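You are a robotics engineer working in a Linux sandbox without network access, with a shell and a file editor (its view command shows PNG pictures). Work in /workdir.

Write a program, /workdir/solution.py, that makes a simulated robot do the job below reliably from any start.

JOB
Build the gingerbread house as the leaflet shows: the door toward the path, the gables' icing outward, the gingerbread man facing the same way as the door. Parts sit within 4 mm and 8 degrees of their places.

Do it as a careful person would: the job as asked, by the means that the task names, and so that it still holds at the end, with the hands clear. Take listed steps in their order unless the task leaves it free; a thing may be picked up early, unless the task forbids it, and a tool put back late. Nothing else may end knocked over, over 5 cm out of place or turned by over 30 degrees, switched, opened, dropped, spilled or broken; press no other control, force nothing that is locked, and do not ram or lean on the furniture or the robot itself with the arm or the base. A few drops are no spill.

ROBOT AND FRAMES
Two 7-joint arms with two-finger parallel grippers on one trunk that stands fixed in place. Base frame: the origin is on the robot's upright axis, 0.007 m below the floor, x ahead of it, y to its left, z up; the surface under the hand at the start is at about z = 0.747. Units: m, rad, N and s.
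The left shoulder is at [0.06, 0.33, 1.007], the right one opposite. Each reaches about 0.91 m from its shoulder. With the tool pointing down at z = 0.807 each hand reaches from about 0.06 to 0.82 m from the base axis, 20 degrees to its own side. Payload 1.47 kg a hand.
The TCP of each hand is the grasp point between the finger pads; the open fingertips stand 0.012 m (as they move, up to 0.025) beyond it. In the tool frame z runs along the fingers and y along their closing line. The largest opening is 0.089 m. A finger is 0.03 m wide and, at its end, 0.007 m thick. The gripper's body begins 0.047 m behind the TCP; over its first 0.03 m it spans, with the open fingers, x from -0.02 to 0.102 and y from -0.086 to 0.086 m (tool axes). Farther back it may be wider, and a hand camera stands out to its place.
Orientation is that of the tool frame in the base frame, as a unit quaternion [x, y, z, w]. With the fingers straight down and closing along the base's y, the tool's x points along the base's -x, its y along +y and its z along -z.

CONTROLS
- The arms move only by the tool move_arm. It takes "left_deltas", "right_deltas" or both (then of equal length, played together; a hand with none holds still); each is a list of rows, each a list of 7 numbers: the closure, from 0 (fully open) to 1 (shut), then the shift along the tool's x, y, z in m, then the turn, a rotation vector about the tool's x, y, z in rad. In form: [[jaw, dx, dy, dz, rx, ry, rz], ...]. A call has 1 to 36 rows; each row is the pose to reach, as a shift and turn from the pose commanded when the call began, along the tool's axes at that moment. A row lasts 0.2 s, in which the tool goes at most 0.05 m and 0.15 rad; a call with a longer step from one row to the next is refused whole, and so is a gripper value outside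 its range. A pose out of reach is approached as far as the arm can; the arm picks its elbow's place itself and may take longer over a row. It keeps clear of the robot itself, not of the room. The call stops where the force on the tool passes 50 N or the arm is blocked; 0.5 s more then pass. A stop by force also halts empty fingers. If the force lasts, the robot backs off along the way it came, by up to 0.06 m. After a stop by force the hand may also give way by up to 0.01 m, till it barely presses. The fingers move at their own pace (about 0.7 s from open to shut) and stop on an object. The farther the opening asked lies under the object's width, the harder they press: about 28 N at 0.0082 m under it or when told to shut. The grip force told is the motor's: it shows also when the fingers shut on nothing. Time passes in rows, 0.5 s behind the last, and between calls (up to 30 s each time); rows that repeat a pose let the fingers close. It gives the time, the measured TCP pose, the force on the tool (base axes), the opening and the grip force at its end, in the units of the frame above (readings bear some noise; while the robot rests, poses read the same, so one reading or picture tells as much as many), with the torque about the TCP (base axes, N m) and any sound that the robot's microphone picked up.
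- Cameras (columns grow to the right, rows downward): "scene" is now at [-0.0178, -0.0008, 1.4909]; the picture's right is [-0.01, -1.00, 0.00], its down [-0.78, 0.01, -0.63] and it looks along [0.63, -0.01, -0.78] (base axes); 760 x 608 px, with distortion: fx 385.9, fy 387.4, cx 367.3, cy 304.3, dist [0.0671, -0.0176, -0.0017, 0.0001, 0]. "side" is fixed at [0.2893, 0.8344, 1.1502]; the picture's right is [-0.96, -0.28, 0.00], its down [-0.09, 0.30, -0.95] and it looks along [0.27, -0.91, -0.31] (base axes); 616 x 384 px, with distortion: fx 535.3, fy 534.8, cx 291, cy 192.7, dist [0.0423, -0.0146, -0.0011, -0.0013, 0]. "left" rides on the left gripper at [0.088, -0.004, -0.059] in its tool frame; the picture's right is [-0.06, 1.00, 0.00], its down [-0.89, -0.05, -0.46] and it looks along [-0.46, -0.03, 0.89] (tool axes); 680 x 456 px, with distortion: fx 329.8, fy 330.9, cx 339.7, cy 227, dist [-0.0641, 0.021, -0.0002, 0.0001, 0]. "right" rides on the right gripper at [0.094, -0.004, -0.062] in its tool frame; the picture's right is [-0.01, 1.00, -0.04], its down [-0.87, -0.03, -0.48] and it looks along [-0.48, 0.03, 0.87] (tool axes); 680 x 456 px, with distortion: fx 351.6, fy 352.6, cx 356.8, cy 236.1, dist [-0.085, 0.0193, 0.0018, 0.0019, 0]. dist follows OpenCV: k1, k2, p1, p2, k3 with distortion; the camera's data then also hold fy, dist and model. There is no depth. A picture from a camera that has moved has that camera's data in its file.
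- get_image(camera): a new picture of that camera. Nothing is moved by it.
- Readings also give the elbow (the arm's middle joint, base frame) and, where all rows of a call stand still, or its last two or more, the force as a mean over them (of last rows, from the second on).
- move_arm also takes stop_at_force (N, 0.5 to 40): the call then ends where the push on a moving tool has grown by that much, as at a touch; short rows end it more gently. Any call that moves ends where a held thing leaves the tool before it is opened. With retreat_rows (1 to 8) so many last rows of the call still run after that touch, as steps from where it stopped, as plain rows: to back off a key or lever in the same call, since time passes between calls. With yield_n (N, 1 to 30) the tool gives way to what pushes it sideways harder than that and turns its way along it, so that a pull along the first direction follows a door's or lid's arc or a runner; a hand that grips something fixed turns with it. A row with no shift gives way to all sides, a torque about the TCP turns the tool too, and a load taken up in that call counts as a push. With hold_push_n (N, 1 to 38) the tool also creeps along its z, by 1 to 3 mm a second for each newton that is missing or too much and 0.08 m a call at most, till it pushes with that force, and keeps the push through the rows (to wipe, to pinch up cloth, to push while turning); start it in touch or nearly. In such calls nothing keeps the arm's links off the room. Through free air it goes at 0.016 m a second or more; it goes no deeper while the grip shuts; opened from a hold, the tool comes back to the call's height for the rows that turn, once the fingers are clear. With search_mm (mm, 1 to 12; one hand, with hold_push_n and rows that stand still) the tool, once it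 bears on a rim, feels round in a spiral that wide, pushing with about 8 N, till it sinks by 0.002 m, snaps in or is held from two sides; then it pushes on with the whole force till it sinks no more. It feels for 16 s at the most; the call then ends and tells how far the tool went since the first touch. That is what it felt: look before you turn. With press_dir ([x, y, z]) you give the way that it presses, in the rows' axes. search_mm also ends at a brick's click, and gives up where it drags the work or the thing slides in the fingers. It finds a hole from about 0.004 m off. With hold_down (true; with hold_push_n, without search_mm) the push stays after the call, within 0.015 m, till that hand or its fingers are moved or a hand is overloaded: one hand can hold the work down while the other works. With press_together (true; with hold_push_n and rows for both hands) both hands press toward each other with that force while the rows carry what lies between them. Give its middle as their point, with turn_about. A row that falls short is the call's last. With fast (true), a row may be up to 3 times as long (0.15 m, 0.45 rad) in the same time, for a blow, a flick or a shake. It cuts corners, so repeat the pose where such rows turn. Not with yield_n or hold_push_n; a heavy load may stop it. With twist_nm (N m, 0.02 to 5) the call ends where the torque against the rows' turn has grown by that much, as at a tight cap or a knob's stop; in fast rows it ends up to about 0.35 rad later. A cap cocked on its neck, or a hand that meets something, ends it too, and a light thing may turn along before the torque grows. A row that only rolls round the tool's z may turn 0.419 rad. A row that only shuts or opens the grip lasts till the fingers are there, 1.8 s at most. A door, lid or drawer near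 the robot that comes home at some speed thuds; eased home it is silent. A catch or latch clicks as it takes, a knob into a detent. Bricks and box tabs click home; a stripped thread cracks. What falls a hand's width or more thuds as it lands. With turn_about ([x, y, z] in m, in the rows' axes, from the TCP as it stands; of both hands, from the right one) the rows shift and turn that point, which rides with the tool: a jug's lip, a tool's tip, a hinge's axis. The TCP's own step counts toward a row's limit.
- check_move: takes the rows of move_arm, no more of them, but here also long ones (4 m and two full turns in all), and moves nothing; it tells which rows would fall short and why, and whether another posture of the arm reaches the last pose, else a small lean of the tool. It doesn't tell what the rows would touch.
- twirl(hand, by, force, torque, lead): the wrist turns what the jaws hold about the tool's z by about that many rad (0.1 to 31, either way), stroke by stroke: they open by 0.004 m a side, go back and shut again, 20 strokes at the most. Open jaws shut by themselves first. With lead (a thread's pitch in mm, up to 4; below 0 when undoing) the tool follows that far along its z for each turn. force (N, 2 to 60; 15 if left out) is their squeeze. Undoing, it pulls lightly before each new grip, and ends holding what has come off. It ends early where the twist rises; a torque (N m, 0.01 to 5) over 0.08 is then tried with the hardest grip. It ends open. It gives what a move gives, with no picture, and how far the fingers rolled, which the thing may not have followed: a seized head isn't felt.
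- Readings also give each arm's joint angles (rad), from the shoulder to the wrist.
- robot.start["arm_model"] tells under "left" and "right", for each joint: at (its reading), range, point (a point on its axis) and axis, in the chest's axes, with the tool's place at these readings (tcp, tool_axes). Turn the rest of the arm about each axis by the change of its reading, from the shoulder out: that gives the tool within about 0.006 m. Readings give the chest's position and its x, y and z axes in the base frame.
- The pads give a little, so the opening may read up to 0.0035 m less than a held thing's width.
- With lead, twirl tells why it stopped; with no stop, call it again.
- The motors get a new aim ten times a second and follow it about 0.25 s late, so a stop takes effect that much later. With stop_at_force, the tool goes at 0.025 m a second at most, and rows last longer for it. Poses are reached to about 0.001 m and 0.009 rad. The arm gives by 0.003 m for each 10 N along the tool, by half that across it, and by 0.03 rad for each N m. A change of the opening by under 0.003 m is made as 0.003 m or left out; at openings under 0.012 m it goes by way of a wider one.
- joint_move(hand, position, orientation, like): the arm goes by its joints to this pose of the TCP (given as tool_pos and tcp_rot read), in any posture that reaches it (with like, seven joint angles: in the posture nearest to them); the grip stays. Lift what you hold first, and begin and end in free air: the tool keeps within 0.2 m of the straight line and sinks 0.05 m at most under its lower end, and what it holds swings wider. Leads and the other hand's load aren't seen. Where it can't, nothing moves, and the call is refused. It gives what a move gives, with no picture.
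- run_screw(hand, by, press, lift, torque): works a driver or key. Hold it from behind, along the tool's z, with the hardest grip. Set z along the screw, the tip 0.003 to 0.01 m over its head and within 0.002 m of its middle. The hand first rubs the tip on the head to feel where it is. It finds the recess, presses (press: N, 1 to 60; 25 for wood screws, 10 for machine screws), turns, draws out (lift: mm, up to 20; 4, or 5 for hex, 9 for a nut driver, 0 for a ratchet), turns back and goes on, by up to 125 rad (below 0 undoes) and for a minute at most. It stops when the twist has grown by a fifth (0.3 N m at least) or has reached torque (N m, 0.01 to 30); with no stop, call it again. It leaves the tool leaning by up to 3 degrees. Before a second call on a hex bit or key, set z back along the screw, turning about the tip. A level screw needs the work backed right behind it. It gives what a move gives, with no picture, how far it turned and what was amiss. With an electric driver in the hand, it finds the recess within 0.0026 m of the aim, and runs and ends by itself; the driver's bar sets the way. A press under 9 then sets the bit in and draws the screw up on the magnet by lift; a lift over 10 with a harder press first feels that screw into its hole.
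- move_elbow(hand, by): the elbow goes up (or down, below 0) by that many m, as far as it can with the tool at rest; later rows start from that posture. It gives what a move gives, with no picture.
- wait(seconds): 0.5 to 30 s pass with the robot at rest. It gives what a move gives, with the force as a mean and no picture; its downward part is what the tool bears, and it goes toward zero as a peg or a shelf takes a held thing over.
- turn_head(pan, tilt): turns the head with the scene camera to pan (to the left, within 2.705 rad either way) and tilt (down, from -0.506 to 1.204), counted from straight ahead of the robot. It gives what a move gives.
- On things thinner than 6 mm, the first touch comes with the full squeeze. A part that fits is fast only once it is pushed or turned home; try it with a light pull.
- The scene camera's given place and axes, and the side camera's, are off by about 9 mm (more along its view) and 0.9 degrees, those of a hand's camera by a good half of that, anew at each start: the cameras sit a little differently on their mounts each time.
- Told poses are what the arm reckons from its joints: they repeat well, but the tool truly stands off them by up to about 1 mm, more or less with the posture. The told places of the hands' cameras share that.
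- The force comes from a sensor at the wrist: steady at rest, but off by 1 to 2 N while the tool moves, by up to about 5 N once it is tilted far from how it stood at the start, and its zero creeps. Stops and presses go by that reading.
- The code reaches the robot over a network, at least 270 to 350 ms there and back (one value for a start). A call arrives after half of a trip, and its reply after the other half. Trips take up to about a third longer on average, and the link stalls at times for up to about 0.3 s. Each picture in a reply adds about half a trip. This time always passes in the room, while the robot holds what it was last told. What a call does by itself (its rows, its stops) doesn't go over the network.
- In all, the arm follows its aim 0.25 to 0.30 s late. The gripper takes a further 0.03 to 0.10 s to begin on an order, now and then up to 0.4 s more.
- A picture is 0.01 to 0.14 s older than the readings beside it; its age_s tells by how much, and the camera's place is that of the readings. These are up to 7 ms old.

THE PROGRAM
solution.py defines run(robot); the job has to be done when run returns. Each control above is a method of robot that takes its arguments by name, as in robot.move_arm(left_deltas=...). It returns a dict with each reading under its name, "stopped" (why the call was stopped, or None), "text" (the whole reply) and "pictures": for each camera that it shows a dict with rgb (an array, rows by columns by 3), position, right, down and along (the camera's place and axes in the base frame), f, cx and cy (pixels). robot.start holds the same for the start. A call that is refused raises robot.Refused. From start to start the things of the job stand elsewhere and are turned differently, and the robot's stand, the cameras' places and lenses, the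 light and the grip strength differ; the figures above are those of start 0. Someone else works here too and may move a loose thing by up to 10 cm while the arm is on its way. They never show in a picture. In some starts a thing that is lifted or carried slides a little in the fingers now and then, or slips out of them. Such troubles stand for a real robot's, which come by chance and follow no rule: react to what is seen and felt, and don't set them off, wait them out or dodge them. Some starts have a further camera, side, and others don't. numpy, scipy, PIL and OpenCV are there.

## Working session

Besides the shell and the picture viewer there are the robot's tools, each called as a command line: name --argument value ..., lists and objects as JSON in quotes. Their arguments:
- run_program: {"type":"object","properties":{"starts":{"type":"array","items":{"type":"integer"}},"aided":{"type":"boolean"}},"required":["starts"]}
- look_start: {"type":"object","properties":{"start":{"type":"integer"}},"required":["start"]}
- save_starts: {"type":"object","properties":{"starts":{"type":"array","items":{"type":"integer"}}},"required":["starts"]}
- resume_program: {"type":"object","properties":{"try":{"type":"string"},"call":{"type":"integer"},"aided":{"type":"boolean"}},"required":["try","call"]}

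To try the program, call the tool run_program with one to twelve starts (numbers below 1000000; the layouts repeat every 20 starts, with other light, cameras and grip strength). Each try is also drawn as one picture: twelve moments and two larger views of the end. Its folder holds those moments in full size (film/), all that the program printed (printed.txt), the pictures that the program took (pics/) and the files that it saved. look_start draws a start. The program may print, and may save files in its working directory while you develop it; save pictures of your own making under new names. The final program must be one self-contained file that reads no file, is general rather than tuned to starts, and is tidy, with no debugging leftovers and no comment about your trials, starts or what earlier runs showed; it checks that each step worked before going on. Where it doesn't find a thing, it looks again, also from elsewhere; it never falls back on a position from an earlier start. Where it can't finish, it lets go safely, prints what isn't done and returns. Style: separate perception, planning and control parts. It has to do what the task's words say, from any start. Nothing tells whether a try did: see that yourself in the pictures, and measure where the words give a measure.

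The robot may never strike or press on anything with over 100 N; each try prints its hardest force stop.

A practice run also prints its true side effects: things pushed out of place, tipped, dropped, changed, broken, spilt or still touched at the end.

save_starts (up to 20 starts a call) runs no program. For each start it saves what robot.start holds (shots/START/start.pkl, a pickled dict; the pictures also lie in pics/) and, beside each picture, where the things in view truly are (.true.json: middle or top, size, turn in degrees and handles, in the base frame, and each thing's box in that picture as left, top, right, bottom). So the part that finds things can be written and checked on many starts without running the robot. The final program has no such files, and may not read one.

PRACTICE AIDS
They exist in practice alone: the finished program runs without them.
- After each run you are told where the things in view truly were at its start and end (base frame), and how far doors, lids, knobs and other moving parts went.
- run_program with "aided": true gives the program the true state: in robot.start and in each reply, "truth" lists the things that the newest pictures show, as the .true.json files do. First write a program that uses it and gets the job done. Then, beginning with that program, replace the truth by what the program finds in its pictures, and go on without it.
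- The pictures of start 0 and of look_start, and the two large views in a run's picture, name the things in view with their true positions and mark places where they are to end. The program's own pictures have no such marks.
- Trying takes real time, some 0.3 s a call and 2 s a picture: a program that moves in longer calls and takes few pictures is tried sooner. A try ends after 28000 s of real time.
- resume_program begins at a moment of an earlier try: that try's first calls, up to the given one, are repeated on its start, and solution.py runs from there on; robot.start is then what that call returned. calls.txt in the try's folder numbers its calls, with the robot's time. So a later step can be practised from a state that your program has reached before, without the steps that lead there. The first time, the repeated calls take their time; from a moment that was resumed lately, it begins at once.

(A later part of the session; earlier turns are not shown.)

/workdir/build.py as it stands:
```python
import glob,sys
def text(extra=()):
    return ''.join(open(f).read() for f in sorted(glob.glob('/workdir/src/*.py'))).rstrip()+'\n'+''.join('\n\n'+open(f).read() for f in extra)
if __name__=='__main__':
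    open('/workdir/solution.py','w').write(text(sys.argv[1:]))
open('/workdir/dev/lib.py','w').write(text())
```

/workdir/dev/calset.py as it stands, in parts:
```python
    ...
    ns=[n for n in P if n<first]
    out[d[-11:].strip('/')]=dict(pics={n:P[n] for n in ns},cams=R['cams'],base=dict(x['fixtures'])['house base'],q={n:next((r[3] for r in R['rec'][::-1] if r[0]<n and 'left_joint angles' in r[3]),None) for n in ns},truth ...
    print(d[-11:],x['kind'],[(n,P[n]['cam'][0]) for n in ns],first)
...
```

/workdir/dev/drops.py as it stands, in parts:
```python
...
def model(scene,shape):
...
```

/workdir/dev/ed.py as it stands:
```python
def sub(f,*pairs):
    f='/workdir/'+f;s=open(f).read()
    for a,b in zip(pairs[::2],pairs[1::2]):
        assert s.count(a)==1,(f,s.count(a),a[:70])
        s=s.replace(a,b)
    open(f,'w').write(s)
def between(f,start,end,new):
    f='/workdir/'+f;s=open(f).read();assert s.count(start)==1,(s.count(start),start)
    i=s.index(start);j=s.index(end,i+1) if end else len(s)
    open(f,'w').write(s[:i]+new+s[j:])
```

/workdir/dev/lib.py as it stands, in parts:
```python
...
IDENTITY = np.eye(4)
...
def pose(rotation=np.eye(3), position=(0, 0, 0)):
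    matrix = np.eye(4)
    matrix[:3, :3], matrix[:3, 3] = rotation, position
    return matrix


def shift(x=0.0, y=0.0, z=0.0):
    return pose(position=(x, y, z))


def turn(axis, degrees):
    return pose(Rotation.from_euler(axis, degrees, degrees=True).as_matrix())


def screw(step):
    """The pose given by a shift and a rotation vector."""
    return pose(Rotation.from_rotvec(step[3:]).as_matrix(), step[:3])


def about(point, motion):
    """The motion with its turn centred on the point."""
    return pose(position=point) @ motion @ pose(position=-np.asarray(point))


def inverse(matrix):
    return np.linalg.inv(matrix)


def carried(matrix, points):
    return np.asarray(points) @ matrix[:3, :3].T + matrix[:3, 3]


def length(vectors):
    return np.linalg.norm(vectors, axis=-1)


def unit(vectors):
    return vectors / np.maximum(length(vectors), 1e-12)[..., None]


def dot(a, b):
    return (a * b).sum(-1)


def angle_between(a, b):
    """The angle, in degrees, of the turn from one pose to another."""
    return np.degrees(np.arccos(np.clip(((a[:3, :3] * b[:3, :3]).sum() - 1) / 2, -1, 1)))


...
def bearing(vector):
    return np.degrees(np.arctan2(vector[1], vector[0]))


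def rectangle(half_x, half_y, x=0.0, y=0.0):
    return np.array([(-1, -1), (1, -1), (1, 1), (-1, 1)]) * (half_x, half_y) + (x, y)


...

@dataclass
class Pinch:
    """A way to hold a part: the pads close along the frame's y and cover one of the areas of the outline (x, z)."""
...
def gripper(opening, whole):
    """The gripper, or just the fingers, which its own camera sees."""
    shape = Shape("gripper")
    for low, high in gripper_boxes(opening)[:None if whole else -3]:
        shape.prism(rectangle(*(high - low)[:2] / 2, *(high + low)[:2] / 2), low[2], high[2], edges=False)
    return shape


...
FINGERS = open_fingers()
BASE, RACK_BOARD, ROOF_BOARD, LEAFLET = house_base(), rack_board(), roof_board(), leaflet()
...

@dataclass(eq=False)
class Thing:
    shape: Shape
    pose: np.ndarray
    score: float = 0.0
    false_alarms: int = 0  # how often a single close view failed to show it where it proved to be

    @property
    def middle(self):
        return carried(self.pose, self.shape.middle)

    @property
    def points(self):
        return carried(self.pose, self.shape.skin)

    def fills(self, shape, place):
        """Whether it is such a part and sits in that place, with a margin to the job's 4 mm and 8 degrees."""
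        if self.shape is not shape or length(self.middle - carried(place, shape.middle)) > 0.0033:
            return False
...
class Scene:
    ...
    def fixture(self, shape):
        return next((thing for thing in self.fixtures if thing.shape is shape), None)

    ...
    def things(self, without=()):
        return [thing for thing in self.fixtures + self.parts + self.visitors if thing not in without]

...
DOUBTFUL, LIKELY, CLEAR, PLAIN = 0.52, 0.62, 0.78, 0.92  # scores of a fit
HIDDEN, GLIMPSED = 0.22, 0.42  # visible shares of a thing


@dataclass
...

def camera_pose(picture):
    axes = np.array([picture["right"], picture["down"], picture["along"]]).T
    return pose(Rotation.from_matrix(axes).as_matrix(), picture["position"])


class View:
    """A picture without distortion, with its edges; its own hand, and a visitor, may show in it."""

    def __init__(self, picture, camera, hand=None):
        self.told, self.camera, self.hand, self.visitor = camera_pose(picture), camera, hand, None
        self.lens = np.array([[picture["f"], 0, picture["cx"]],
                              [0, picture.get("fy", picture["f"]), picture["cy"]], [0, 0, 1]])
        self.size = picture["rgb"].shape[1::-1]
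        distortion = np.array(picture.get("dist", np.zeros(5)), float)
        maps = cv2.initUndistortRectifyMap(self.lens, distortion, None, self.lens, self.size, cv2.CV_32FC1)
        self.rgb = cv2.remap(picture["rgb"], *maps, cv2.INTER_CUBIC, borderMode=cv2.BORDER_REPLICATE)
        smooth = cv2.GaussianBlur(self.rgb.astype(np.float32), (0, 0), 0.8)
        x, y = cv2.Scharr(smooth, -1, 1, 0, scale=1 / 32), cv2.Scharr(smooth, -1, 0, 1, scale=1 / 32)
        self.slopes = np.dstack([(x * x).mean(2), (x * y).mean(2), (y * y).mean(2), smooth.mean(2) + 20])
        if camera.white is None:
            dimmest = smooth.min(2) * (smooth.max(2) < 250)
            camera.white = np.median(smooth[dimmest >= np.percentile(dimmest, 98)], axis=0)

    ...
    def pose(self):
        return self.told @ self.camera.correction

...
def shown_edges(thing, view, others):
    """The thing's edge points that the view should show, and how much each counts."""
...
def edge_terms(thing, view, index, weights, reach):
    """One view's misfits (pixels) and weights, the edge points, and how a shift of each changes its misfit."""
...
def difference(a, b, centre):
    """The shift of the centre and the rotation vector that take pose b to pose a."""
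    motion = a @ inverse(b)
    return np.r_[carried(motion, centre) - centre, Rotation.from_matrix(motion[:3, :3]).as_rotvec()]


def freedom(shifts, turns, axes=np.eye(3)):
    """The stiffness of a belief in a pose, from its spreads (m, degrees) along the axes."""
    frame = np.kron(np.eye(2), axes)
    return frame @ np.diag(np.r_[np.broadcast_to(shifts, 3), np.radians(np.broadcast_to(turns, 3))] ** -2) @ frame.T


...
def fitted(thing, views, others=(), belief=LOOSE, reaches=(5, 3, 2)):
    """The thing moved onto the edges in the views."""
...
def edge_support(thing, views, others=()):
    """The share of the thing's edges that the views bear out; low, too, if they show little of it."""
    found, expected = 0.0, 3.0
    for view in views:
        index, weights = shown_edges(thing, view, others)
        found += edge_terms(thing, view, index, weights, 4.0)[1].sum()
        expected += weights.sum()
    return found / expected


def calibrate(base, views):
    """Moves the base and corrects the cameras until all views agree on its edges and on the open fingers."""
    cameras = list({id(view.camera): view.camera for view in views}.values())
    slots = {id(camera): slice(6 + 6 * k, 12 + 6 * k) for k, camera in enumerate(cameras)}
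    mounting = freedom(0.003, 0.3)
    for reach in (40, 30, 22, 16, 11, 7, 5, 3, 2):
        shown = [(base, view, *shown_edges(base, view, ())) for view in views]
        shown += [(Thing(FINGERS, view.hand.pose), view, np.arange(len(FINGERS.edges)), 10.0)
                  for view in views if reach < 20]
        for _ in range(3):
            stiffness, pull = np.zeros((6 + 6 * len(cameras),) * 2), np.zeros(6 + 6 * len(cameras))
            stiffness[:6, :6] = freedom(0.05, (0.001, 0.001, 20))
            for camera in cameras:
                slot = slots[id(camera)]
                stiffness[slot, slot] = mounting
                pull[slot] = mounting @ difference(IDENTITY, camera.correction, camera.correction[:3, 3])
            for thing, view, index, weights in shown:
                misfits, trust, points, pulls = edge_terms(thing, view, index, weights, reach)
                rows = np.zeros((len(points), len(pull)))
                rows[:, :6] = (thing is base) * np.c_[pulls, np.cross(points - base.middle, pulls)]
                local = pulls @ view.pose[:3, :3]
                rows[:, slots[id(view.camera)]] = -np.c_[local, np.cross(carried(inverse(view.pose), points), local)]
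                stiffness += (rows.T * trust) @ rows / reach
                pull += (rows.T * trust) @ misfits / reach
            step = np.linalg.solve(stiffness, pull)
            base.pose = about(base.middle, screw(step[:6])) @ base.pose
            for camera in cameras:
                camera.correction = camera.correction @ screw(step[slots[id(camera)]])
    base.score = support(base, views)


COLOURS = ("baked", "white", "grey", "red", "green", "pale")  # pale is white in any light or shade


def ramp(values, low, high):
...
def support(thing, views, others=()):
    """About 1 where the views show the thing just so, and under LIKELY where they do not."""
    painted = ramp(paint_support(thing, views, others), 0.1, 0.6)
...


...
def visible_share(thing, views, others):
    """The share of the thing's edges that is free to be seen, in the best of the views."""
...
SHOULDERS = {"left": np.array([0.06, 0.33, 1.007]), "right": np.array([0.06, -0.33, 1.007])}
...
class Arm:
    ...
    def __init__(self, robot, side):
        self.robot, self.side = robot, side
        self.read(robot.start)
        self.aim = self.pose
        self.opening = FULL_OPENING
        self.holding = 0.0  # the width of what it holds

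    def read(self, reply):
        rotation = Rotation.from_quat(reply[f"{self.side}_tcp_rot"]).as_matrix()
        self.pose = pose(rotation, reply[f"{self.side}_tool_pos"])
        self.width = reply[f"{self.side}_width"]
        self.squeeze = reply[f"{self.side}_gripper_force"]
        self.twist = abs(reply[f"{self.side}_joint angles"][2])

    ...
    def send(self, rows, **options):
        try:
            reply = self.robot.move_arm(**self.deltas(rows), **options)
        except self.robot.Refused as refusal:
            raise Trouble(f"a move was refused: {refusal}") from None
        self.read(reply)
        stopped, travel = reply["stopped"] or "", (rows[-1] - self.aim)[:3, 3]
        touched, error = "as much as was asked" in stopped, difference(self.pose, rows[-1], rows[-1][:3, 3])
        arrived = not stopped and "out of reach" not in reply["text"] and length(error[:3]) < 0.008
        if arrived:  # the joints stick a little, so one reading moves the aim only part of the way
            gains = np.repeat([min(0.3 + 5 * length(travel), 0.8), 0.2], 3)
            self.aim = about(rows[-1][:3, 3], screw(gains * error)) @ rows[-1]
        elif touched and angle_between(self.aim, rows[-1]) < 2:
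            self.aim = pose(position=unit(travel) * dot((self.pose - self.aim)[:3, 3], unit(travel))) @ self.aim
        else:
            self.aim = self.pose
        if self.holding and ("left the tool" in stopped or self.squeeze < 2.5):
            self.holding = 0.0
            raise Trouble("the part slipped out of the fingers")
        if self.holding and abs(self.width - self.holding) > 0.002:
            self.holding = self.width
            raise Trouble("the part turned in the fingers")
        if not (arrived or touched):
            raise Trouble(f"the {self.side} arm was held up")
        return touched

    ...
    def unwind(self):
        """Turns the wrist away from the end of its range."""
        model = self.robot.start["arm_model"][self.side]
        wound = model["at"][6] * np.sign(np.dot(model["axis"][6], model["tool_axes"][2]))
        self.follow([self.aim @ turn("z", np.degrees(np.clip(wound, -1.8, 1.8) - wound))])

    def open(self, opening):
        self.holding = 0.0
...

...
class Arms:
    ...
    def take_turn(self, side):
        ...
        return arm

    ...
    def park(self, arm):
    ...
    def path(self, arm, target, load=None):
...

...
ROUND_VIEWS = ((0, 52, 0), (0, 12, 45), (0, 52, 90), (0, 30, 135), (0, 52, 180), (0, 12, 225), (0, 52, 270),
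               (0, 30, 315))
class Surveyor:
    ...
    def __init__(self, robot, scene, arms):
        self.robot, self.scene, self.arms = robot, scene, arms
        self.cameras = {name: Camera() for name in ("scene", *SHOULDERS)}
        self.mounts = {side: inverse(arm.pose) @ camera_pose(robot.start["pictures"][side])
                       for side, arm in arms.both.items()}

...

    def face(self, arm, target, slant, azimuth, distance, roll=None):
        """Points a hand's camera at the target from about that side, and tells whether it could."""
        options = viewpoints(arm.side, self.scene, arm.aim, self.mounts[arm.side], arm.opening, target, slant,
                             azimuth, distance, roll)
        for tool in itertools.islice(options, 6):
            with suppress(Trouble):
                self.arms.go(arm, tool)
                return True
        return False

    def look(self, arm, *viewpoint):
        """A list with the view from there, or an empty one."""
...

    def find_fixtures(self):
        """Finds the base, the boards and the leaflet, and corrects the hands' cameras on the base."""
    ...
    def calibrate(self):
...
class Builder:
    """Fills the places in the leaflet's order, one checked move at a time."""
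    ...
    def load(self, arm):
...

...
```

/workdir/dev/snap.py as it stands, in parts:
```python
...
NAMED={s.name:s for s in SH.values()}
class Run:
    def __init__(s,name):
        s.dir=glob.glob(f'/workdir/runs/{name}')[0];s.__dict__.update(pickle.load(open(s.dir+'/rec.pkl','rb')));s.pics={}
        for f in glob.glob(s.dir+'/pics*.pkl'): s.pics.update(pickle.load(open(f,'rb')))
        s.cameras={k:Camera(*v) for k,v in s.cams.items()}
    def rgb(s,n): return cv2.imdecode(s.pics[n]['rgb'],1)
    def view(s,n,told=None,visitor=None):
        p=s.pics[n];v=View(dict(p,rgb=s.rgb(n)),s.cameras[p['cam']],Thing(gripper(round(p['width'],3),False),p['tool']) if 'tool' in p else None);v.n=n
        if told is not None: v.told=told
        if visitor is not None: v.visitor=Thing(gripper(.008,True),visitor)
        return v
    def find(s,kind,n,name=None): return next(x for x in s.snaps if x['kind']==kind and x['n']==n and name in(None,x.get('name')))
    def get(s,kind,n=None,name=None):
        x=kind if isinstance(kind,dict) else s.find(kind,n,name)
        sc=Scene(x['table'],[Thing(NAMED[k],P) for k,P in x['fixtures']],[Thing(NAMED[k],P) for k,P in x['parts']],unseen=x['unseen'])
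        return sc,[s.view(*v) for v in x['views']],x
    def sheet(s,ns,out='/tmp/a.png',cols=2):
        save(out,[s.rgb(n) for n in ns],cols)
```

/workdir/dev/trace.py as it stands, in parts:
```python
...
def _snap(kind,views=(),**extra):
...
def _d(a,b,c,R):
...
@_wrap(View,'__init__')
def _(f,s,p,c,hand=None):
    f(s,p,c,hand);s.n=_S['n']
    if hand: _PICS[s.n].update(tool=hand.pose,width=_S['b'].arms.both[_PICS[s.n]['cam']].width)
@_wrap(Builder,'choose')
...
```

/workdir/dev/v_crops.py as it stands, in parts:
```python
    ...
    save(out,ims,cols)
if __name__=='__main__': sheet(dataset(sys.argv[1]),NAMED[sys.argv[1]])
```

```bash
cd /workdir/dev && cat > kin.py <<'E'
from snap import *
ST=pickle.load(open('/workdir/shots/0/start.pkl','rb'));AM=ST['arm_model']
def twists(side,q):
    m=AM[side];T=shift(0,0,1.007);out=[]
    for p,a,at,qq in zip(m['point'],m['axis'],m['at'],q):
        P,A=carried(T,p),T[:3,:3]@a;out.append(np.r_[np.cross(P,A),A])
        T=T@about(p,screw(np.r_[0,0,0,np.array(a)*(qq-at)]))
    return np.array(out).T,carried(T,m['tcp'])
def observations(name,least=.4):
    """per picture: measured base pose (as seen via told pose and stored correction) and its information"""
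    r=Run(name);obs=[];seen=set()
    first=r.snaps[0]
    groups=[(dict(first,parts=[]),[(n,None,None) for n in sorted(r.pics) if n<first['views'][0][0] and 'tool' in r.pics[n]])]+[(x,x['views']) for x in r.snaps if x['kind'] in('scan','base')]
    for x,vs in groups:
        sc,_,_=r.get(dict(x,views=[]));b=sc.fixture(BASE);o=sc.things(without=[b])
        for n,_,vis in vs:
            if n in seen: continue
            seen.add(n);v=r.view(n,None,vis)
            sh=visible_share(b,[v],o)
            if sh<least: continue
            f=fitted(b,[v],o,freedom(.004,1),(12,8,5,3,2))
            if f.score<1.0: continue
            m,t,p,pl=edge_terms(f,v,*shown_edges(f,v,o),2);rows=np.c_[pl,np.cross(p-f.middle,pl)]
            cam=r.pics[n]['cam'];q=next(e[3] for e in r.rec[::-1] if e[0]<n and 'left_joint angles' in e[3])[cam+'_joint angles']
            obs.append(dict(n=n,cam=cam,q=np.array(q),told=v.told,rel=inverse(v.pose)@f.pose,info=(rows.T*t)@rows,w=t.sum(),pose=f.pose,tool=r.pics[n]['tool'],kind=x['kind'],sh=sh))
    return obs,r.cams
if __name__=='__main__':
    for name in sys.argv[1:]:
        try: o=observations(name)
        except Exception as e: print(name,e);continue
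        pickle.dump(o,open(f'/tmp/obs_{name}.pkl','wb'));print(name,len(o[0]),[sum(x['cam']==s for x in o[0]) for s in SHOULDERS])
E
python3 - <<'E'
import sys;sys.path.insert(0,'/workdir/dev')
from kin import *
print(AM['left']);print([k for k in ST])
E
(python3 kin.py 036_start87 035_start58 035_start43 036_start89 & python3 kin.py 036_start99 035_start40 033_start62 036_start86; wait)
```

```text
{'at': [0.56374, -0.53861, -0.26546, 2.1766, -0.13579, 1.48824, -2.79549], 'range': [[-3.05433, 3.05433], [-2.02458, 2.05949], [-3.05433, 3.05433], [-0.05236, 3.15905], [-3.05433, 3.05433], [-1.65806, 3.10669], [-3.05433, 3.05433]], 'point': [[0.06, 0.33, 0.0], [0.06, 0.33, 0.0], [-0.067, 0.4103, 0.2515], [-0.0229, 0.3987, 0.2775], [0.3077, 0.2908, 0.326], [0.3077, 0.2908, 0.326], [0.3793, 0.265, 0.229]], 'axis': [[0.0, 0.0, -1.0], [0.5344, 0.8453, 0.0], [0.4335, -0.2741, -0.8585], [0.3253, 0.936, -0.1345], [-0.9377, 0.3377, 0.0819], [0.3389, 0.9408, 0.0004], [-0.0006, -0.0002, 1.0]], 'slides': [False, False, False, False, False, False, False], 'tcp': [0.3794, 0.2651, 0.0792], 'tool_axes': [[-1.0, -0.0005, -0.0006], [-0.0005, 1.0, 0.0002], [0.0006, 0.0002, -1.0]]}
['stopped', 'text', 'time', 'left_tool_pos', 'left_tcp_rot', 'left_wrist_force', 'left_ft_torque', 'left_width', 'left_gripper_force', 'left_joint angles', 'left_elbow', 'right_tool_pos', 'right_tcp_rot', 'right_wrist_force', 'right_ft_torque', 'right_width', 'right_gripper_force', 'right_joint angles', 'right_elbow', 'chest position', 'chest axes', 'head pan, tilt', 'pictures', 'arm_model']
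036_start99 66 [30, 36]
035_start40 97 [60, 37]
033_start62 42 [31, 11]
036_start86 49 [20, 29]
036_start87 112 [61, 51]
035_start58 112 [65, 47]
035_start43 108 [65, 43]
036_start89 51 [28, 23]
```

```bash
cd /workdir/dev && cat > kinfit.py <<'E'
from kin import *
from scipy.optimize import least_squares
def fit(obs,cams,joints,use=None,jsd=.3,csd=(.005,.5)):
    B0=obs[0]['pose'];c=B0[:3,3]
    for o in obs: o['J']=twists(o['cam'],o['q'])[0];o['L']=np.linalg.cholesky(o['info']/o['w']).T
    def res(x,os):
        B=about(c,screw(np.r_[x[:3],0,0,x[3]]))@pose(Rotation.from_euler('z',np.radians(bearing(B0[:,0]))).as_matrix(),c);out=[]
        for o in os:
            k=4+13*(o['cam']=='left')
            P=screw(o['J']@x[k+6:k+13])@o['told']@cams[o['cam']][0]@screw(x[k:k+6])@o['rel']
            out.append(o['L']@difference(P,B,carried(o['pose'],BASE.middle)))
        return np.array(out)
    sd=np.r_[[1]*4,np.tile(np.r_[[csd[0]]*3,[np.radians(csd[1])]*3,[np.radians(jsd if joints else 1e-5)]*7],2)]
    s=least_squares(lambda x:np.r_[res(x,use or obs).ravel()/.3,x/sd],np.zeros(30),loss='soft_l1',x_scale=np.minimum(sd,.01))
    return s.x,length(res(s.x,obs))
if __name__=='__main__':
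  for f in sorted(glob.glob('/tmp/obs_*')):
    obs,cams=pickle.load(open(f,'rb'));L=np.array([o['cam']=='left' for o in obs]);print(f[9:-4],'fk err',max(length(twists(o['cam'],o['q'])[1]-o['tool'][:3,3]) for o in obs).round(4))
    for nm,j,csd in(('stored',0,(1e-6,1e-4)),('rigid',0,(.005,.5)),('joints',1,(.005,.5))):
        x,r=fit(obs,cams,j,csd=csd);print('  %-7s R %.2f %.2f  L %.2f %.2f'%(nm,*np.percentile(r[~L],(50,90)),*np.percentile(r[L],(50,90))),*([np.degrees(x[10:17]),np.degrees(x[23:30])] if j else []))
E
python3 kinfit.py
```

```text
033_start62 fk err 0.0013
  stored  R 0.79 1.11  L 0.67 1.19
  rigid   R 0.73 0.90  L 0.41 0.77
  joints  R 0.37 0.66  L 0.32 0.66 [-0.02 -0.01 -0.04  0.05  0.01  0.05 -0.02] [ 0.07 -0.02 -0.04 -0.03 -0.01  0.09  0.05]
035_start40 fk err 0.0013
  stored  R 1.33 2.34  L 0.62 0.91
  rigid   R 0.91 1.29  L 0.57 1.07
  joints  R 0.53 0.73  L 0.41 0.67 [ 0.1   0.02 -0.    0.04  0.05  0.11 -0.01] [ 0.02  0.01  0.05  0.02 -0.05  0.    0.04]
035_start43 fk err 0.0015
  stored  R 1.27 1.89  L 1.24 1.95
  rigid   R 1.18 1.80  L 0.92 1.26
  joints  R 0.60 1.18  L 0.62 1.18 [ 0.09 -0.04  0.09  0.09 -0.06 -0.17  0.04] [-0.01 -0.09 -0.11  0.07 -0.07 -0.07  0.06]
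035_start58 fk err 0.0016
  stored  R 1.44 2.37  L 0.92 1.85
  rigid   R 1.05 1.69  L 0.92 2.03
  joints  R 0.61 1.54  L 0.86 1.29 [ 0.1  -0.01  0.    0.06  0.04 -0.04 -0.07] [ 0.02  0.   -0.04 -0.06  0.15  0.06  0.03]
036_start86 fk err 0.0013
  stored  R 0.49 1.01  L 0.48 1.09
  rigid   R 0.47 0.75  L 0.44 0.83
  joints  R 0.39 0.77  L 0.35 0.58 [ 0.01  0.   -0.06  0.05 -0.07 -0.05  0.01] [ 0.01 -0.   -0.   -0.    0.09 -0.1  -0.02]
036_start87 fk err 0.0015
  stored  R 2.12 3.40  L 0.55 0.91
  rigid   R 1.07 1.86  L 0.49 0.97
  joints  R 0.32 0.56  L 0.29 0.46 [ 0.15  0.13 -0.12 -0.1   0.01  0.29 -0.15] [ 0.06  0.05 -0.   -0.01  0.02  0.02  0.05]
036_start89 fk err 0.0017
  stored  R 0.51 0.84  L 0.80 1.50
  rigid   R 0.39 0.85  L 0.55 0.94
  joints  R 0.33 0.66  L 0.40 0.88 [-0.09 -0.01  0.02 -0.    0.05  0.02  0.03] [ 0.15 -0.03 -0.06 -0.06 -0.04 -0.02 -0.06]
036_start99 fk err 0.0018
  stored  R 0.75 1.27  L 0.94 1.46
  rigid   R 0.69 1.05  L 0.87 1.42
  joints  R 0.33 0.61  L 0.49 0.68 [-0.02 -0.1   0.05  0.02 -0.04  0.03  0.03] [-0.06  0.07  0.04 -0.06  0.12 -0.12 -0.02]
```

```bash
cd /workdir && cp -r src /tmp/src_036 && mkdir -p dev/old && cp -r src dev/old/src_036 && cp dev/lib.py dev/old/lib036.py && grep -n "told\|correction\|mounts" src/*.py dev/trace.py dev/snap.py dev/resume.py dev/data.py | cut -c1-170
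```

```text
src/20_perception.py:14:    """A camera stands at its told place times the correction; white is how it shows white things."""
src/20_perception.py:15:    correction: np.ndarray = field(default_factory=IDENTITY.copy)
src/20_perception.py:28:        self.told, self.camera, self.hand, self.visitor = camera_pose(picture), camera, hand, None
src/20_perception.py:44:        return self.told @ self.camera.correction
src/20_perception.py:231:                pull[slot] = mounting @ difference(IDENTITY, camera.correction, camera.correction[:3, 3])
src/20_perception.py:243:                camera.correction = camera.correction @ screw(step[slots[id(camera)]])
src/20_perception.py:507:    """The support for a thing, marked down if few of the views could have told against it."""
src/20_perception.py:588:            view.camera.correction = IDENTITY
src/20_perception.py:635:    view.told = base.pose @ inverse(found.pose) @ view.told
src/50_survey.py:24:        self.mounts = {side: inverse(arm.pose) @ camera_pose(robot.start["pictures"][side])
src/50_survey.py:29:        arm.pose = camera_pose(picture) @ inverse(self.mounts[arm.side])
src/50_survey.py:38:        options = viewpoints(arm.side, self.scene, arm.aim, self.mounts[arm.side], arm.opening, target, slant,
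dev/trace.py:31:        views=[(v.n,v.told,v.visitor.pose if v.visitor else None) for v in views],truth=_S['truth'],**extra))
dev/trace.py:95:    P=view.told;f(view,base,others);log('anchor',_d(view.told,P,base.middle,base.pose[:3,:3]),'slant %.0f'%np.degrees(np.arccos(-view.pose[2,2])))
dev/trace.py:110:        _pk.dump(dict(rec=r.rec,snaps=_SNAP,cams={k:(c.correction,c.white) for k,c in sv.cameras.items()},mounts=sv.mounts),open('rec.pkl','wb'))
dev/snap.py:9:    def view(s,n,told=None,visitor=None):
dev/snap.py:11:        if told is not None: v.told=told
dev/resume.py:7:state=dict(table=float(x['table']),fixtures=[(k,L(P)) for k,P in x['fixtures']],parts=[(k,L(P)) for k,P in x['parts']],cams={k:(L(a),L(b)) for k,(a,b) in 
dev/resume.py:12:    s.cameras={k:Camera(np.array(a),None if b is None else np.float32(b)) for k,(a,b) in _STATE['cams'].items()};s.mounts={k:np.array(v) for k,v in _STAT
dev/data.py:48:    for k in c: cams[k].correction=c[k]
```

```bash
cd /workdir && cat > /tmp/e.py <<'E'
import sys;sys.path.insert(0,'/workdir/dev')
from ed import *
sub('src/00_geometry.py','''def rectangle(''','''def joint_motions(model, frame, angles):
    """How a turn of each joint of an arm moves its tool, as columns of a shift and a rotation vector."""
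    columns = []
    for point, axis, change in zip(model["point"], np.array(model["axis"]), np.subtract(angles, model["at"])):
        columns.append(np.r_[np.cross(carried(frame, point), frame[:3, :3] @ axis), frame[:3, :3] @ axis])
        frame = frame @ about(point, screw(np.r_[0, 0, 0, change * axis]))
    return np.transpose(columns)


def rectangle(''')
between('src/20_perception.py','@dataclass\nclass Camera','def camera_pose','''@dataclass(eq=False)
class Camera:
    """Its errors are how it sits off its told place (six numbers) and how far its arm's joints read off (seven)."""
    mount: np.ndarray = None  # its told pose in the tool frame
    errors: np.ndarray = field(default_factory=lambda: np.zeros(len(ERROR_SPREADS)))
    white: np.ndarray = None  # how it shows white things


''')
sub('src/20_perception.py','''HIDDEN, GLIMPSED = 0.22, 0.42  # visible shares of a thing
''','''HIDDEN, GLIMPSED = 0.22, 0.42  # visible shares of a thing
ERROR_SPREADS = np.repeat([0.003, np.radians(0.3), np.radians(0.03)], [3, 3, 7])
''','''hand=None):
        self.told, self.camera, self.hand, self.visitor = camera_pose(picture), camera, hand, None
''','''hand=None, motions=np.zeros((6, 7))):
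        self.told, self.camera, self.motions = camera_pose(picture), camera, motions
        self.pose, self.hand, self.visitor = self.corrected(), hand, None
''','''    @property
    def pose(self):
        return self.told @ self.camera.correction
''','''    def corrected(self):
        return screw(self.motions @ self.camera.errors[6:]) @ self.told @ screw(self.camera.errors[:6])
''','''        for view in views:
            view.camera.correction = IDENTITY
''','','view.told = base.pose @ inverse(found.pose) @ view.told','view.pose = base.pose @ inverse(found.pose) @ view.pose')
between('src/20_perception.py','def calibrate(base','COLOURS = ','''def calibrate(base, views):
    """Moves the base and finds the cameras' errors, until all views agree on its edges and on the open fingers."""
    def apply(errors):
        for view in views:
            view.camera.errors = errors[cameras.index(view.camera)]
            view.pose = view.corrected()

    def terms(view, index, weights, reach, fingers=False):
        thing = Thing(FINGERS, view.pose @ inverse(view.camera.mount @ screw(view.camera.errors[:6]))) if fingers else base
        misfits, trust, points, pulls = edge_terms(thing, view, index, weights, reach)
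        local, pulls = pulls @ view.pose[:3, :3], pulls * (not fingers)
        rows = np.zeros((len(points), *errors.shape))
        rows[:, cameras.index(view.camera)] = np.c_[local, np.cross(carried(inverse(view.pose), points), local),
                                                    np.c_[pulls, np.cross(points, pulls)] @ view.motions]
        return misfits, trust, np.c_[pulls, np.cross(points - base.middle, pulls), -rows.reshape(-1, errors.size)]

    cameras = list(dict.fromkeys(view.camera for view in views))
    errors, prior = np.zeros((len(cameras), len(ERROR_SPREADS))), np.tile(ERROR_SPREADS ** -2, len(cameras))
    belief = np.diag(np.r_[freedom(0.05, (0.001, 0.001, 20)).diagonal(), prior])
    apply(errors)
    for reach in (40, 30, 22, 16, 11, 7, 5, 3, 2):
        shown = [(view, *shown_edges(base, view, ()), reach) for view in views]
        shown += [(view, np.arange(len(FINGERS.edges)), 10.0, reach, True) for view in views if reach < 20]
        for _ in range(3):
            misfits, trust, rows = map(np.concatenate, zip(*itertools.starmap(terms, shown)))
            pull = (rows.T * trust) @ misfits / reach - np.r_[np.zeros(6), prior * errors.ravel()]
            step = np.linalg.solve(belief + (rows.T * trust) @ rows / reach, pull)
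            base.pose = about(base.middle, screw(step[:6])) @ base.pose
            errors += step[6:].reshape(errors.shape)
            apply(errors)
    base.score = support(base, views)


''')
sub('src/40_control.py','''        self.robot, self.side = robot, side
        self.read(robot.start)
''','''        self.robot, self.side, self.model, self.camera = robot, side, robot.start["arm_model"][side], Camera()
        self.read(robot.start)
        self.camera.mount = inverse(self.pose) @ camera_pose(robot.start["pictures"][side])
''','''        rotation = Rotation.from_quat(reply[f"{self.side}_tcp_rot"]).as_matrix()
        self.pose = pose(rotation, reply[f"{self.side}_tool_pos"])
''','''        angles, rotation = reply[f"{self.side}_joint angles"], Rotation.from_quat(reply[f"{self.side}_tcp_rot"])
        chest = pose(np.transpose(reply["chest axes"]), reply["chest position"])
        self.motions = joint_motions(self.model, chest, angles)
        self.correction = screw(self.motions @ self.camera.errors[6:])
        self.pose = self.correction @ pose(rotation.as_matrix(), reply[f"{self.side}_tool_pos"])
''','abs(reply[f"{self.side}_joint angles"][2])','abs(angles[2])',
'''        self.read(reply)
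        stopped, travel = reply["stopped"] or "", (rows[-1] - self.aim)[:3, 3]
        touched, error = "as much as was asked" in stopped, difference(self.pose, rows[-1], rows[-1][:3, 3])
''','''        told = inverse(self.correction) @ np.array([self.aim, rows[-1]])
        self.read(reply)
        start, goal = self.correction @ told
        stopped, travel = reply["stopped"] or "", (goal - start)[:3, 3]
        touched, error = "as much as was asked" in stopped, difference(self.pose, goal, goal[:3, 3])
''','''about(rows[-1][:3, 3], screw(gains * error)) @ rows[-1]
        elif touched and angle_between(self.aim, rows[-1]) < 2:
            self.aim = pose(position=unit(travel) * dot((self.pose - self.aim)[:3, 3], unit(travel))) @ self.aim
''','''about(goal[:3, 3], screw(gains * error)) @ goal
        elif touched and angle_between(start, goal) < 2:
            self.aim = pose(position=unit(travel) * dot((self.pose - start)[:3, 3], unit(travel))) @ start
''','''        model = self.robot.start["arm_model"][self.side]
        wound = model["at"][6] * np.sign(np.dot(model["axis"][6], model["tool_axes"][2]))
''','''        wound = self.model["at"][6] * np.sign(np.dot(self.model["axis"][6], self.model["tool_axes"][2]))
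''')
between('src/50_survey.py','        self.cameras = {name','    def face','''        self.head_camera = Camera()

    def picture(self, arm):
        picture = self.robot.get_image(camera=arm.side)["pictures"][arm.side]
        arm.pose = arm.correction @ camera_pose(picture) @ inverse(arm.camera.mount)
        return View(picture, arm.camera, Thing(gripper(round(arm.width, 3), False), arm.pose), arm.motions)

    def head_picture(self, pan, tilt):
        self.robot.turn_head(pan=pan, tilt=tilt)
        return View(self.robot.get_image(camera="scene")["pictures"]["scene"], self.head_camera)

''')
sub('dev/trace.py','views=[(v.n,v.told,','views=[(v.n,v.pose,','''def _(f,s,p,c,hand=None):
    f(s,p,c,hand);s.n=_S['n']
    if hand: _PICS[s.n].update(tool=hand.pose,''','''def _(f,s,p,c,hand=None,*a):
    f(s,p,c,hand,*a);s.n=_S['n']
    if hand: _PICS[s.n].update(motions=s.motions,tool=hand.pose,''','P=view.told;','P=view.pose;','_d(view.told,P','_d(view.pose,P',
"cams={k:(c.correction,c.white) for k,c in sv.cameras.items()},mounts=sv.mounts)","cams={k:(c.mount,c.errors,c.white) for k,c in [('scene',sv.head_camera),*((k,a.camera) for k,a in sv.arms.both.items())]})")
sub('dev/snap.py','''        s.cameras={k:Camera(*v) for k,v in s.cams.items()}
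''','''        s.old=hasattr(s,'mounts')
        s.cameras={k:Camera(s.mounts.get(k),np.r_[difference(v[0],IDENTITY,np.zeros(3)),np.zeros(7)],v[1]) if s.old else Camera(*v) for k,v in s.cams.items()}
        for n,p in s.pics.items():
            if 'motions' not in p: p['motions']=joint_motions(AM[p['cam']],shift(z=1.007),next(e[3] for e in s.rec[::-1] if e[0]<n and 'left_joint angles' in e[3])[p['cam']+'_joint angles']) if 'tool' in p else np.zeros((6,7))
''',"if 'tool' in p else None);v.n=n","if 'tool' in p else None,p['motions']);v.n=n;v.cam=p['cam']","v.told=told","v.pose=told@screw(v.camera.errors[:6]) if s.old else told",
"class Run:","AM=pickle.load(open('/workdir/shots/0/start.pkl','rb'))['arm_model']\nclass Run:")
E
python3 /tmp/e.py && cat > dev/calrun.py <<'E'
def _build(s):
    _S['b']=s;sv=s.surveyor;sc=s.scene
    for arm in s.arms.both.values(): arm.unwind();s.arms.park(arm)
    sc.unseen=.11;sv.find_fixtures();base=sc.fixture(BASE);_snap('cal')
    for side in('left','right'):
        arm=s.arms.take_turn(side);b=bearing(base.middle);out=np.sign(SHOULDERS[side][1])
        for tag,tour in(('round',[(sl,az,.28) for _,sl,az in ROUND_VIEWS]),('far',[(50,70,.38),(45,125,.40),(50,180,.36),(45,235,.40),(50,290,.38)])):
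            arm=s.arms.take_turn(side);_snap(tag,[v for sl,az,d in tour for v in sv.look(arm,base.middle,sl,b+out*az,d)])
Builder.build=_build
E
python3 build.py dev/trace.py dev/calrun.py && cat > dev/cals.py <<'E'
from snap import *
from scipy.optimize import least_squares
def sup(base,vs): return ' '.join('%s%.0f'%(v.cam[0],100*edge_support(base,[v])) for v in vs)
def evaluate(name,cameras):
    obs,_=pickle.load(open(glob.glob(f'/workdir/dev/obs/obs_*_{name.split("_")[1]}.pkl')[0],'rb'));obs=[o for o in obs if o['n']>42]
    P=[screw(joint_motions(AM[o['cam']],shift(z=1.007),o['q'])@cameras[o['cam']].errors[6:])@o['told']@screw(cameras[o['cam']].errors[:6])@o['rel'] for o in obs]
    Ls=[np.linalg.cholesky(o['info']/o['w']).T for o in obs];B=pose(turn('z',bearing(P[0][:,0]))[:3,:3],P[0][:3,3]);c=carried(B,BASE.middle)
    d=np.array([difference(p,B,c) for p in P]);Ls=np.array(Ls)
    res=lambda x:np.einsum('nij,nj->ni',Ls,d-np.r_[x[:3],0,0,x[3]])
    r=length(res(least_squares(lambda x:res(x).ravel(),np.zeros(4),loss='soft_l1',x_scale=.001).x));L=np.array([o['cam']=='left' for o in obs])
    return np.r_[np.percentile(r[~L],(50,90)),np.percentile(r[L],(50,90))]
E
mkdir -p dev/obs; mv /tmp/obs_* dev/obs/; cat > /tmp/t6.py <<'E'
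import sys;sys.path.insert(0,'/workdir/dev')
from cals import *
import lib
for name in ('036_start87','035_start58','035_start43','036_start99','035_start40','033_start62','036_start89','036_start86'):
    r=Run(name);x=r.snaps[0];vs=[r.view(n) for n in sorted(r.pics) if n<x['views'][0][0] and 'tool' in r.pics[n]];print(name,evaluate(name,r.cameras))
    for sd in (1e-4,.015,.03,.06):
        lib.ERROR_SPREADS[6:]=np.radians(sd);b=Thing(BASE,dict(x['fixtures'])['house base']);calibrate(b,vs);print('   %.3f'%sd,evaluate(name,r.cameras),sup(b,vs),b.middle*1e3)
E
python3 /tmp/t6.py
```

```text
036_start87 [2.07 3.15 0.6  0.96]
   0.000 [2.07 3.15 0.6  0.96] r10 r65 r52 r35 l68 l72 l71 l68 [540.86 -64.43 756.6 ]
   0.015 [1.61 2.37 0.51 0.87] r13 r60 r64 r65 l71 l74 l72 l72 [541.23 -64.51 757.38]
   0.030 [0.82 1.45 0.46 0.84] r43 r67 r67 r65 l71 l74 l72 l73 [541.44 -64.76 757.55]
   0.060 [0.51 0.85 0.43 0.74] r65 r70 r69 r68 l72 l74 l72 l73 [541.35 -64.86 757.73]
035_start58 [1.39 2.33 0.83 1.91]
   0.000 [1.39 2.33 0.83 1.91] r22 r68 r63 r37 l68 l71 l69 l70 [610.42   6.63 759.84]
   0.015 [0.69 1.21 0.86 1.66] r61 r68 r68 r69 l68 l71 l70 l72 [610.71   6.41 760.03]
   0.030 [0.67 1.21 0.82 1.62] r62 r68 r68 r69 l69 l71 l70 l73 [610.68   6.4  760.04]
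   0.060 [0.78 1.28 0.82 1.59] r62 r69 r69 r69 l69 l71 l70 l73 [610.61   6.31 759.99]
035_start43 [1.32 1.89 1.2  1.9 ]
   0.000 [1.32 1.89 1.2  1.9 ] r43 r68 r61 r49 l34 l69 l64 l21 [478.44  -6.63 758.01]
   0.015 [1.14 1.5  0.77 1.34] r53 r70 r65 r63 l66 l72 l70 l69 [478.37  -6.8  757.85]
   0.030 [1.08 1.46 0.66 1.23] r64 r70 r66 r63 l66 l74 l72 l72 [478.69  -6.6  757.92]
   0.060 [1.02 1.43 0.66 1.25] r65 r70 r67 r64 l66 l74 l73 l72 [479.06  -6.4  758.02]
036_start99 [0.7  1.12 1.02 1.78]
   0.000 [0.7  1.12 1.02 1.78] r32 r65 r58 r40 l64 l70 l67 l65 [575.86 -38.16 754.27]
   0.015 [0.57 0.86 0.86 1.42] r65 r76 r72 r72 l66 l72 l67 l71 [576.12 -38.39 754.93]
   0.030 [0.5  0.83 0.85 1.32] r68 r77 r72 r73 l66 l72 l67 l72 [576.15 -38.51 754.94]
   0.060 [0.45 0.81 0.81 1.28] r68 r77 r72 r73 l66 l72 l68 l73 [576.29 -38.68 754.98]
035_start40 [1.34 2.43 0.66 0.92]
   0.000 [1.34 2.43 0.66 0.92] r40 r65 r75 r40 l68 l71 l69 l71 [598.41  33.8  758.83]
   0.015 [0.7  1.17 0.56 0.86] r63 r68 r75 r66 l72 l69 l72 l73 [598.66  33.85 758.77]
   0.030 [0.64 1.09 0.54 0.82] r63 r68 r75 r69 l72 l70 l73 l74 [598.54  33.98 758.64]
   0.060 [0.63 1.02 0.52 0.81] r63 r68 r75 r70 l73 l71 l73 l74 [598.33  34.   758.49]
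033_start62 [0.9  1.16 0.68 1.22]
   0.000 [0.9  1.16 0.68 1.22] r58 r73 r70 r69 l49 l69 l62 l36 [645.73  46.42 758.35]
   0.015 [0.79 1.11 0.51 0.81] r66 r77 r72 r71 l70 l74 l71 l67 [645.97  45.93 757.86]
   0.030 [0.67 1.   0.5  0.81] r68 r77 r72 r70 l69 l75 l72 l69 [645.93  45.85 757.85]
   0.060 [0.58 0.84 0.47 0.84] r69 r77 r72 r70 l70 l75 l73 l70 [645.82  45.82 757.89]
036_start89 [0.67 0.92 0.82 1.35]
   0.000 [0.67 0.92 0.82 1.35] r74 r74 r75 r68 l74 l74 l75 l73 [516.12 -11.3  742.36]
   0.015 [0.66 0.92 0.76 1.32] r75 r75 r75 r69 l75 l74 l76 l73 [516.12 -11.27 742.45]
   0.030 [0.66 0.97 0.75 1.32] r75 r75 r75 r69 l75 l74 l76 l73 [516.16 -11.19 742.49]
   0.060 [0.64 1.   0.7  1.33] r75 r75 r75 r69 l76 l74 l76 l73 [516.21 -11.08 742.55]
036_start86 [0.56 1.29 0.52 1.19]
   0.000 [0.56 1.3  0.52 1.19] r74 r77 r76 r74 l61 l75 l74 l74 [491.66 -96.02 759.79]
   0.015 [0.52 1.29 0.52 1.21] r75 r77 r76 r74 l64 l75 l75 l74 [491.67 -96.01 759.77]
   0.030 [0.52 1.25 0.51 1.17] r75 r77 r76 r74 l64 l75 l75 l74 [491.68 -96.02 759.75]
   0.060 [0.56 1.28 0.51 1.13] r75 r77 r76 r74 l65 l75 l75 l74 [491.68 -95.99 759.7 ]
```

```bash
cd /workdir && sed -i 's/np.radians(0.03)\], \[3, 3, 7\]/np.radians(0.06)], [3, 3, 7]/' src/20_perception.py && python3 build.py dev/trace.py dev/calrun.py && python3 -c "import solution"
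```

```text
(no output)
```

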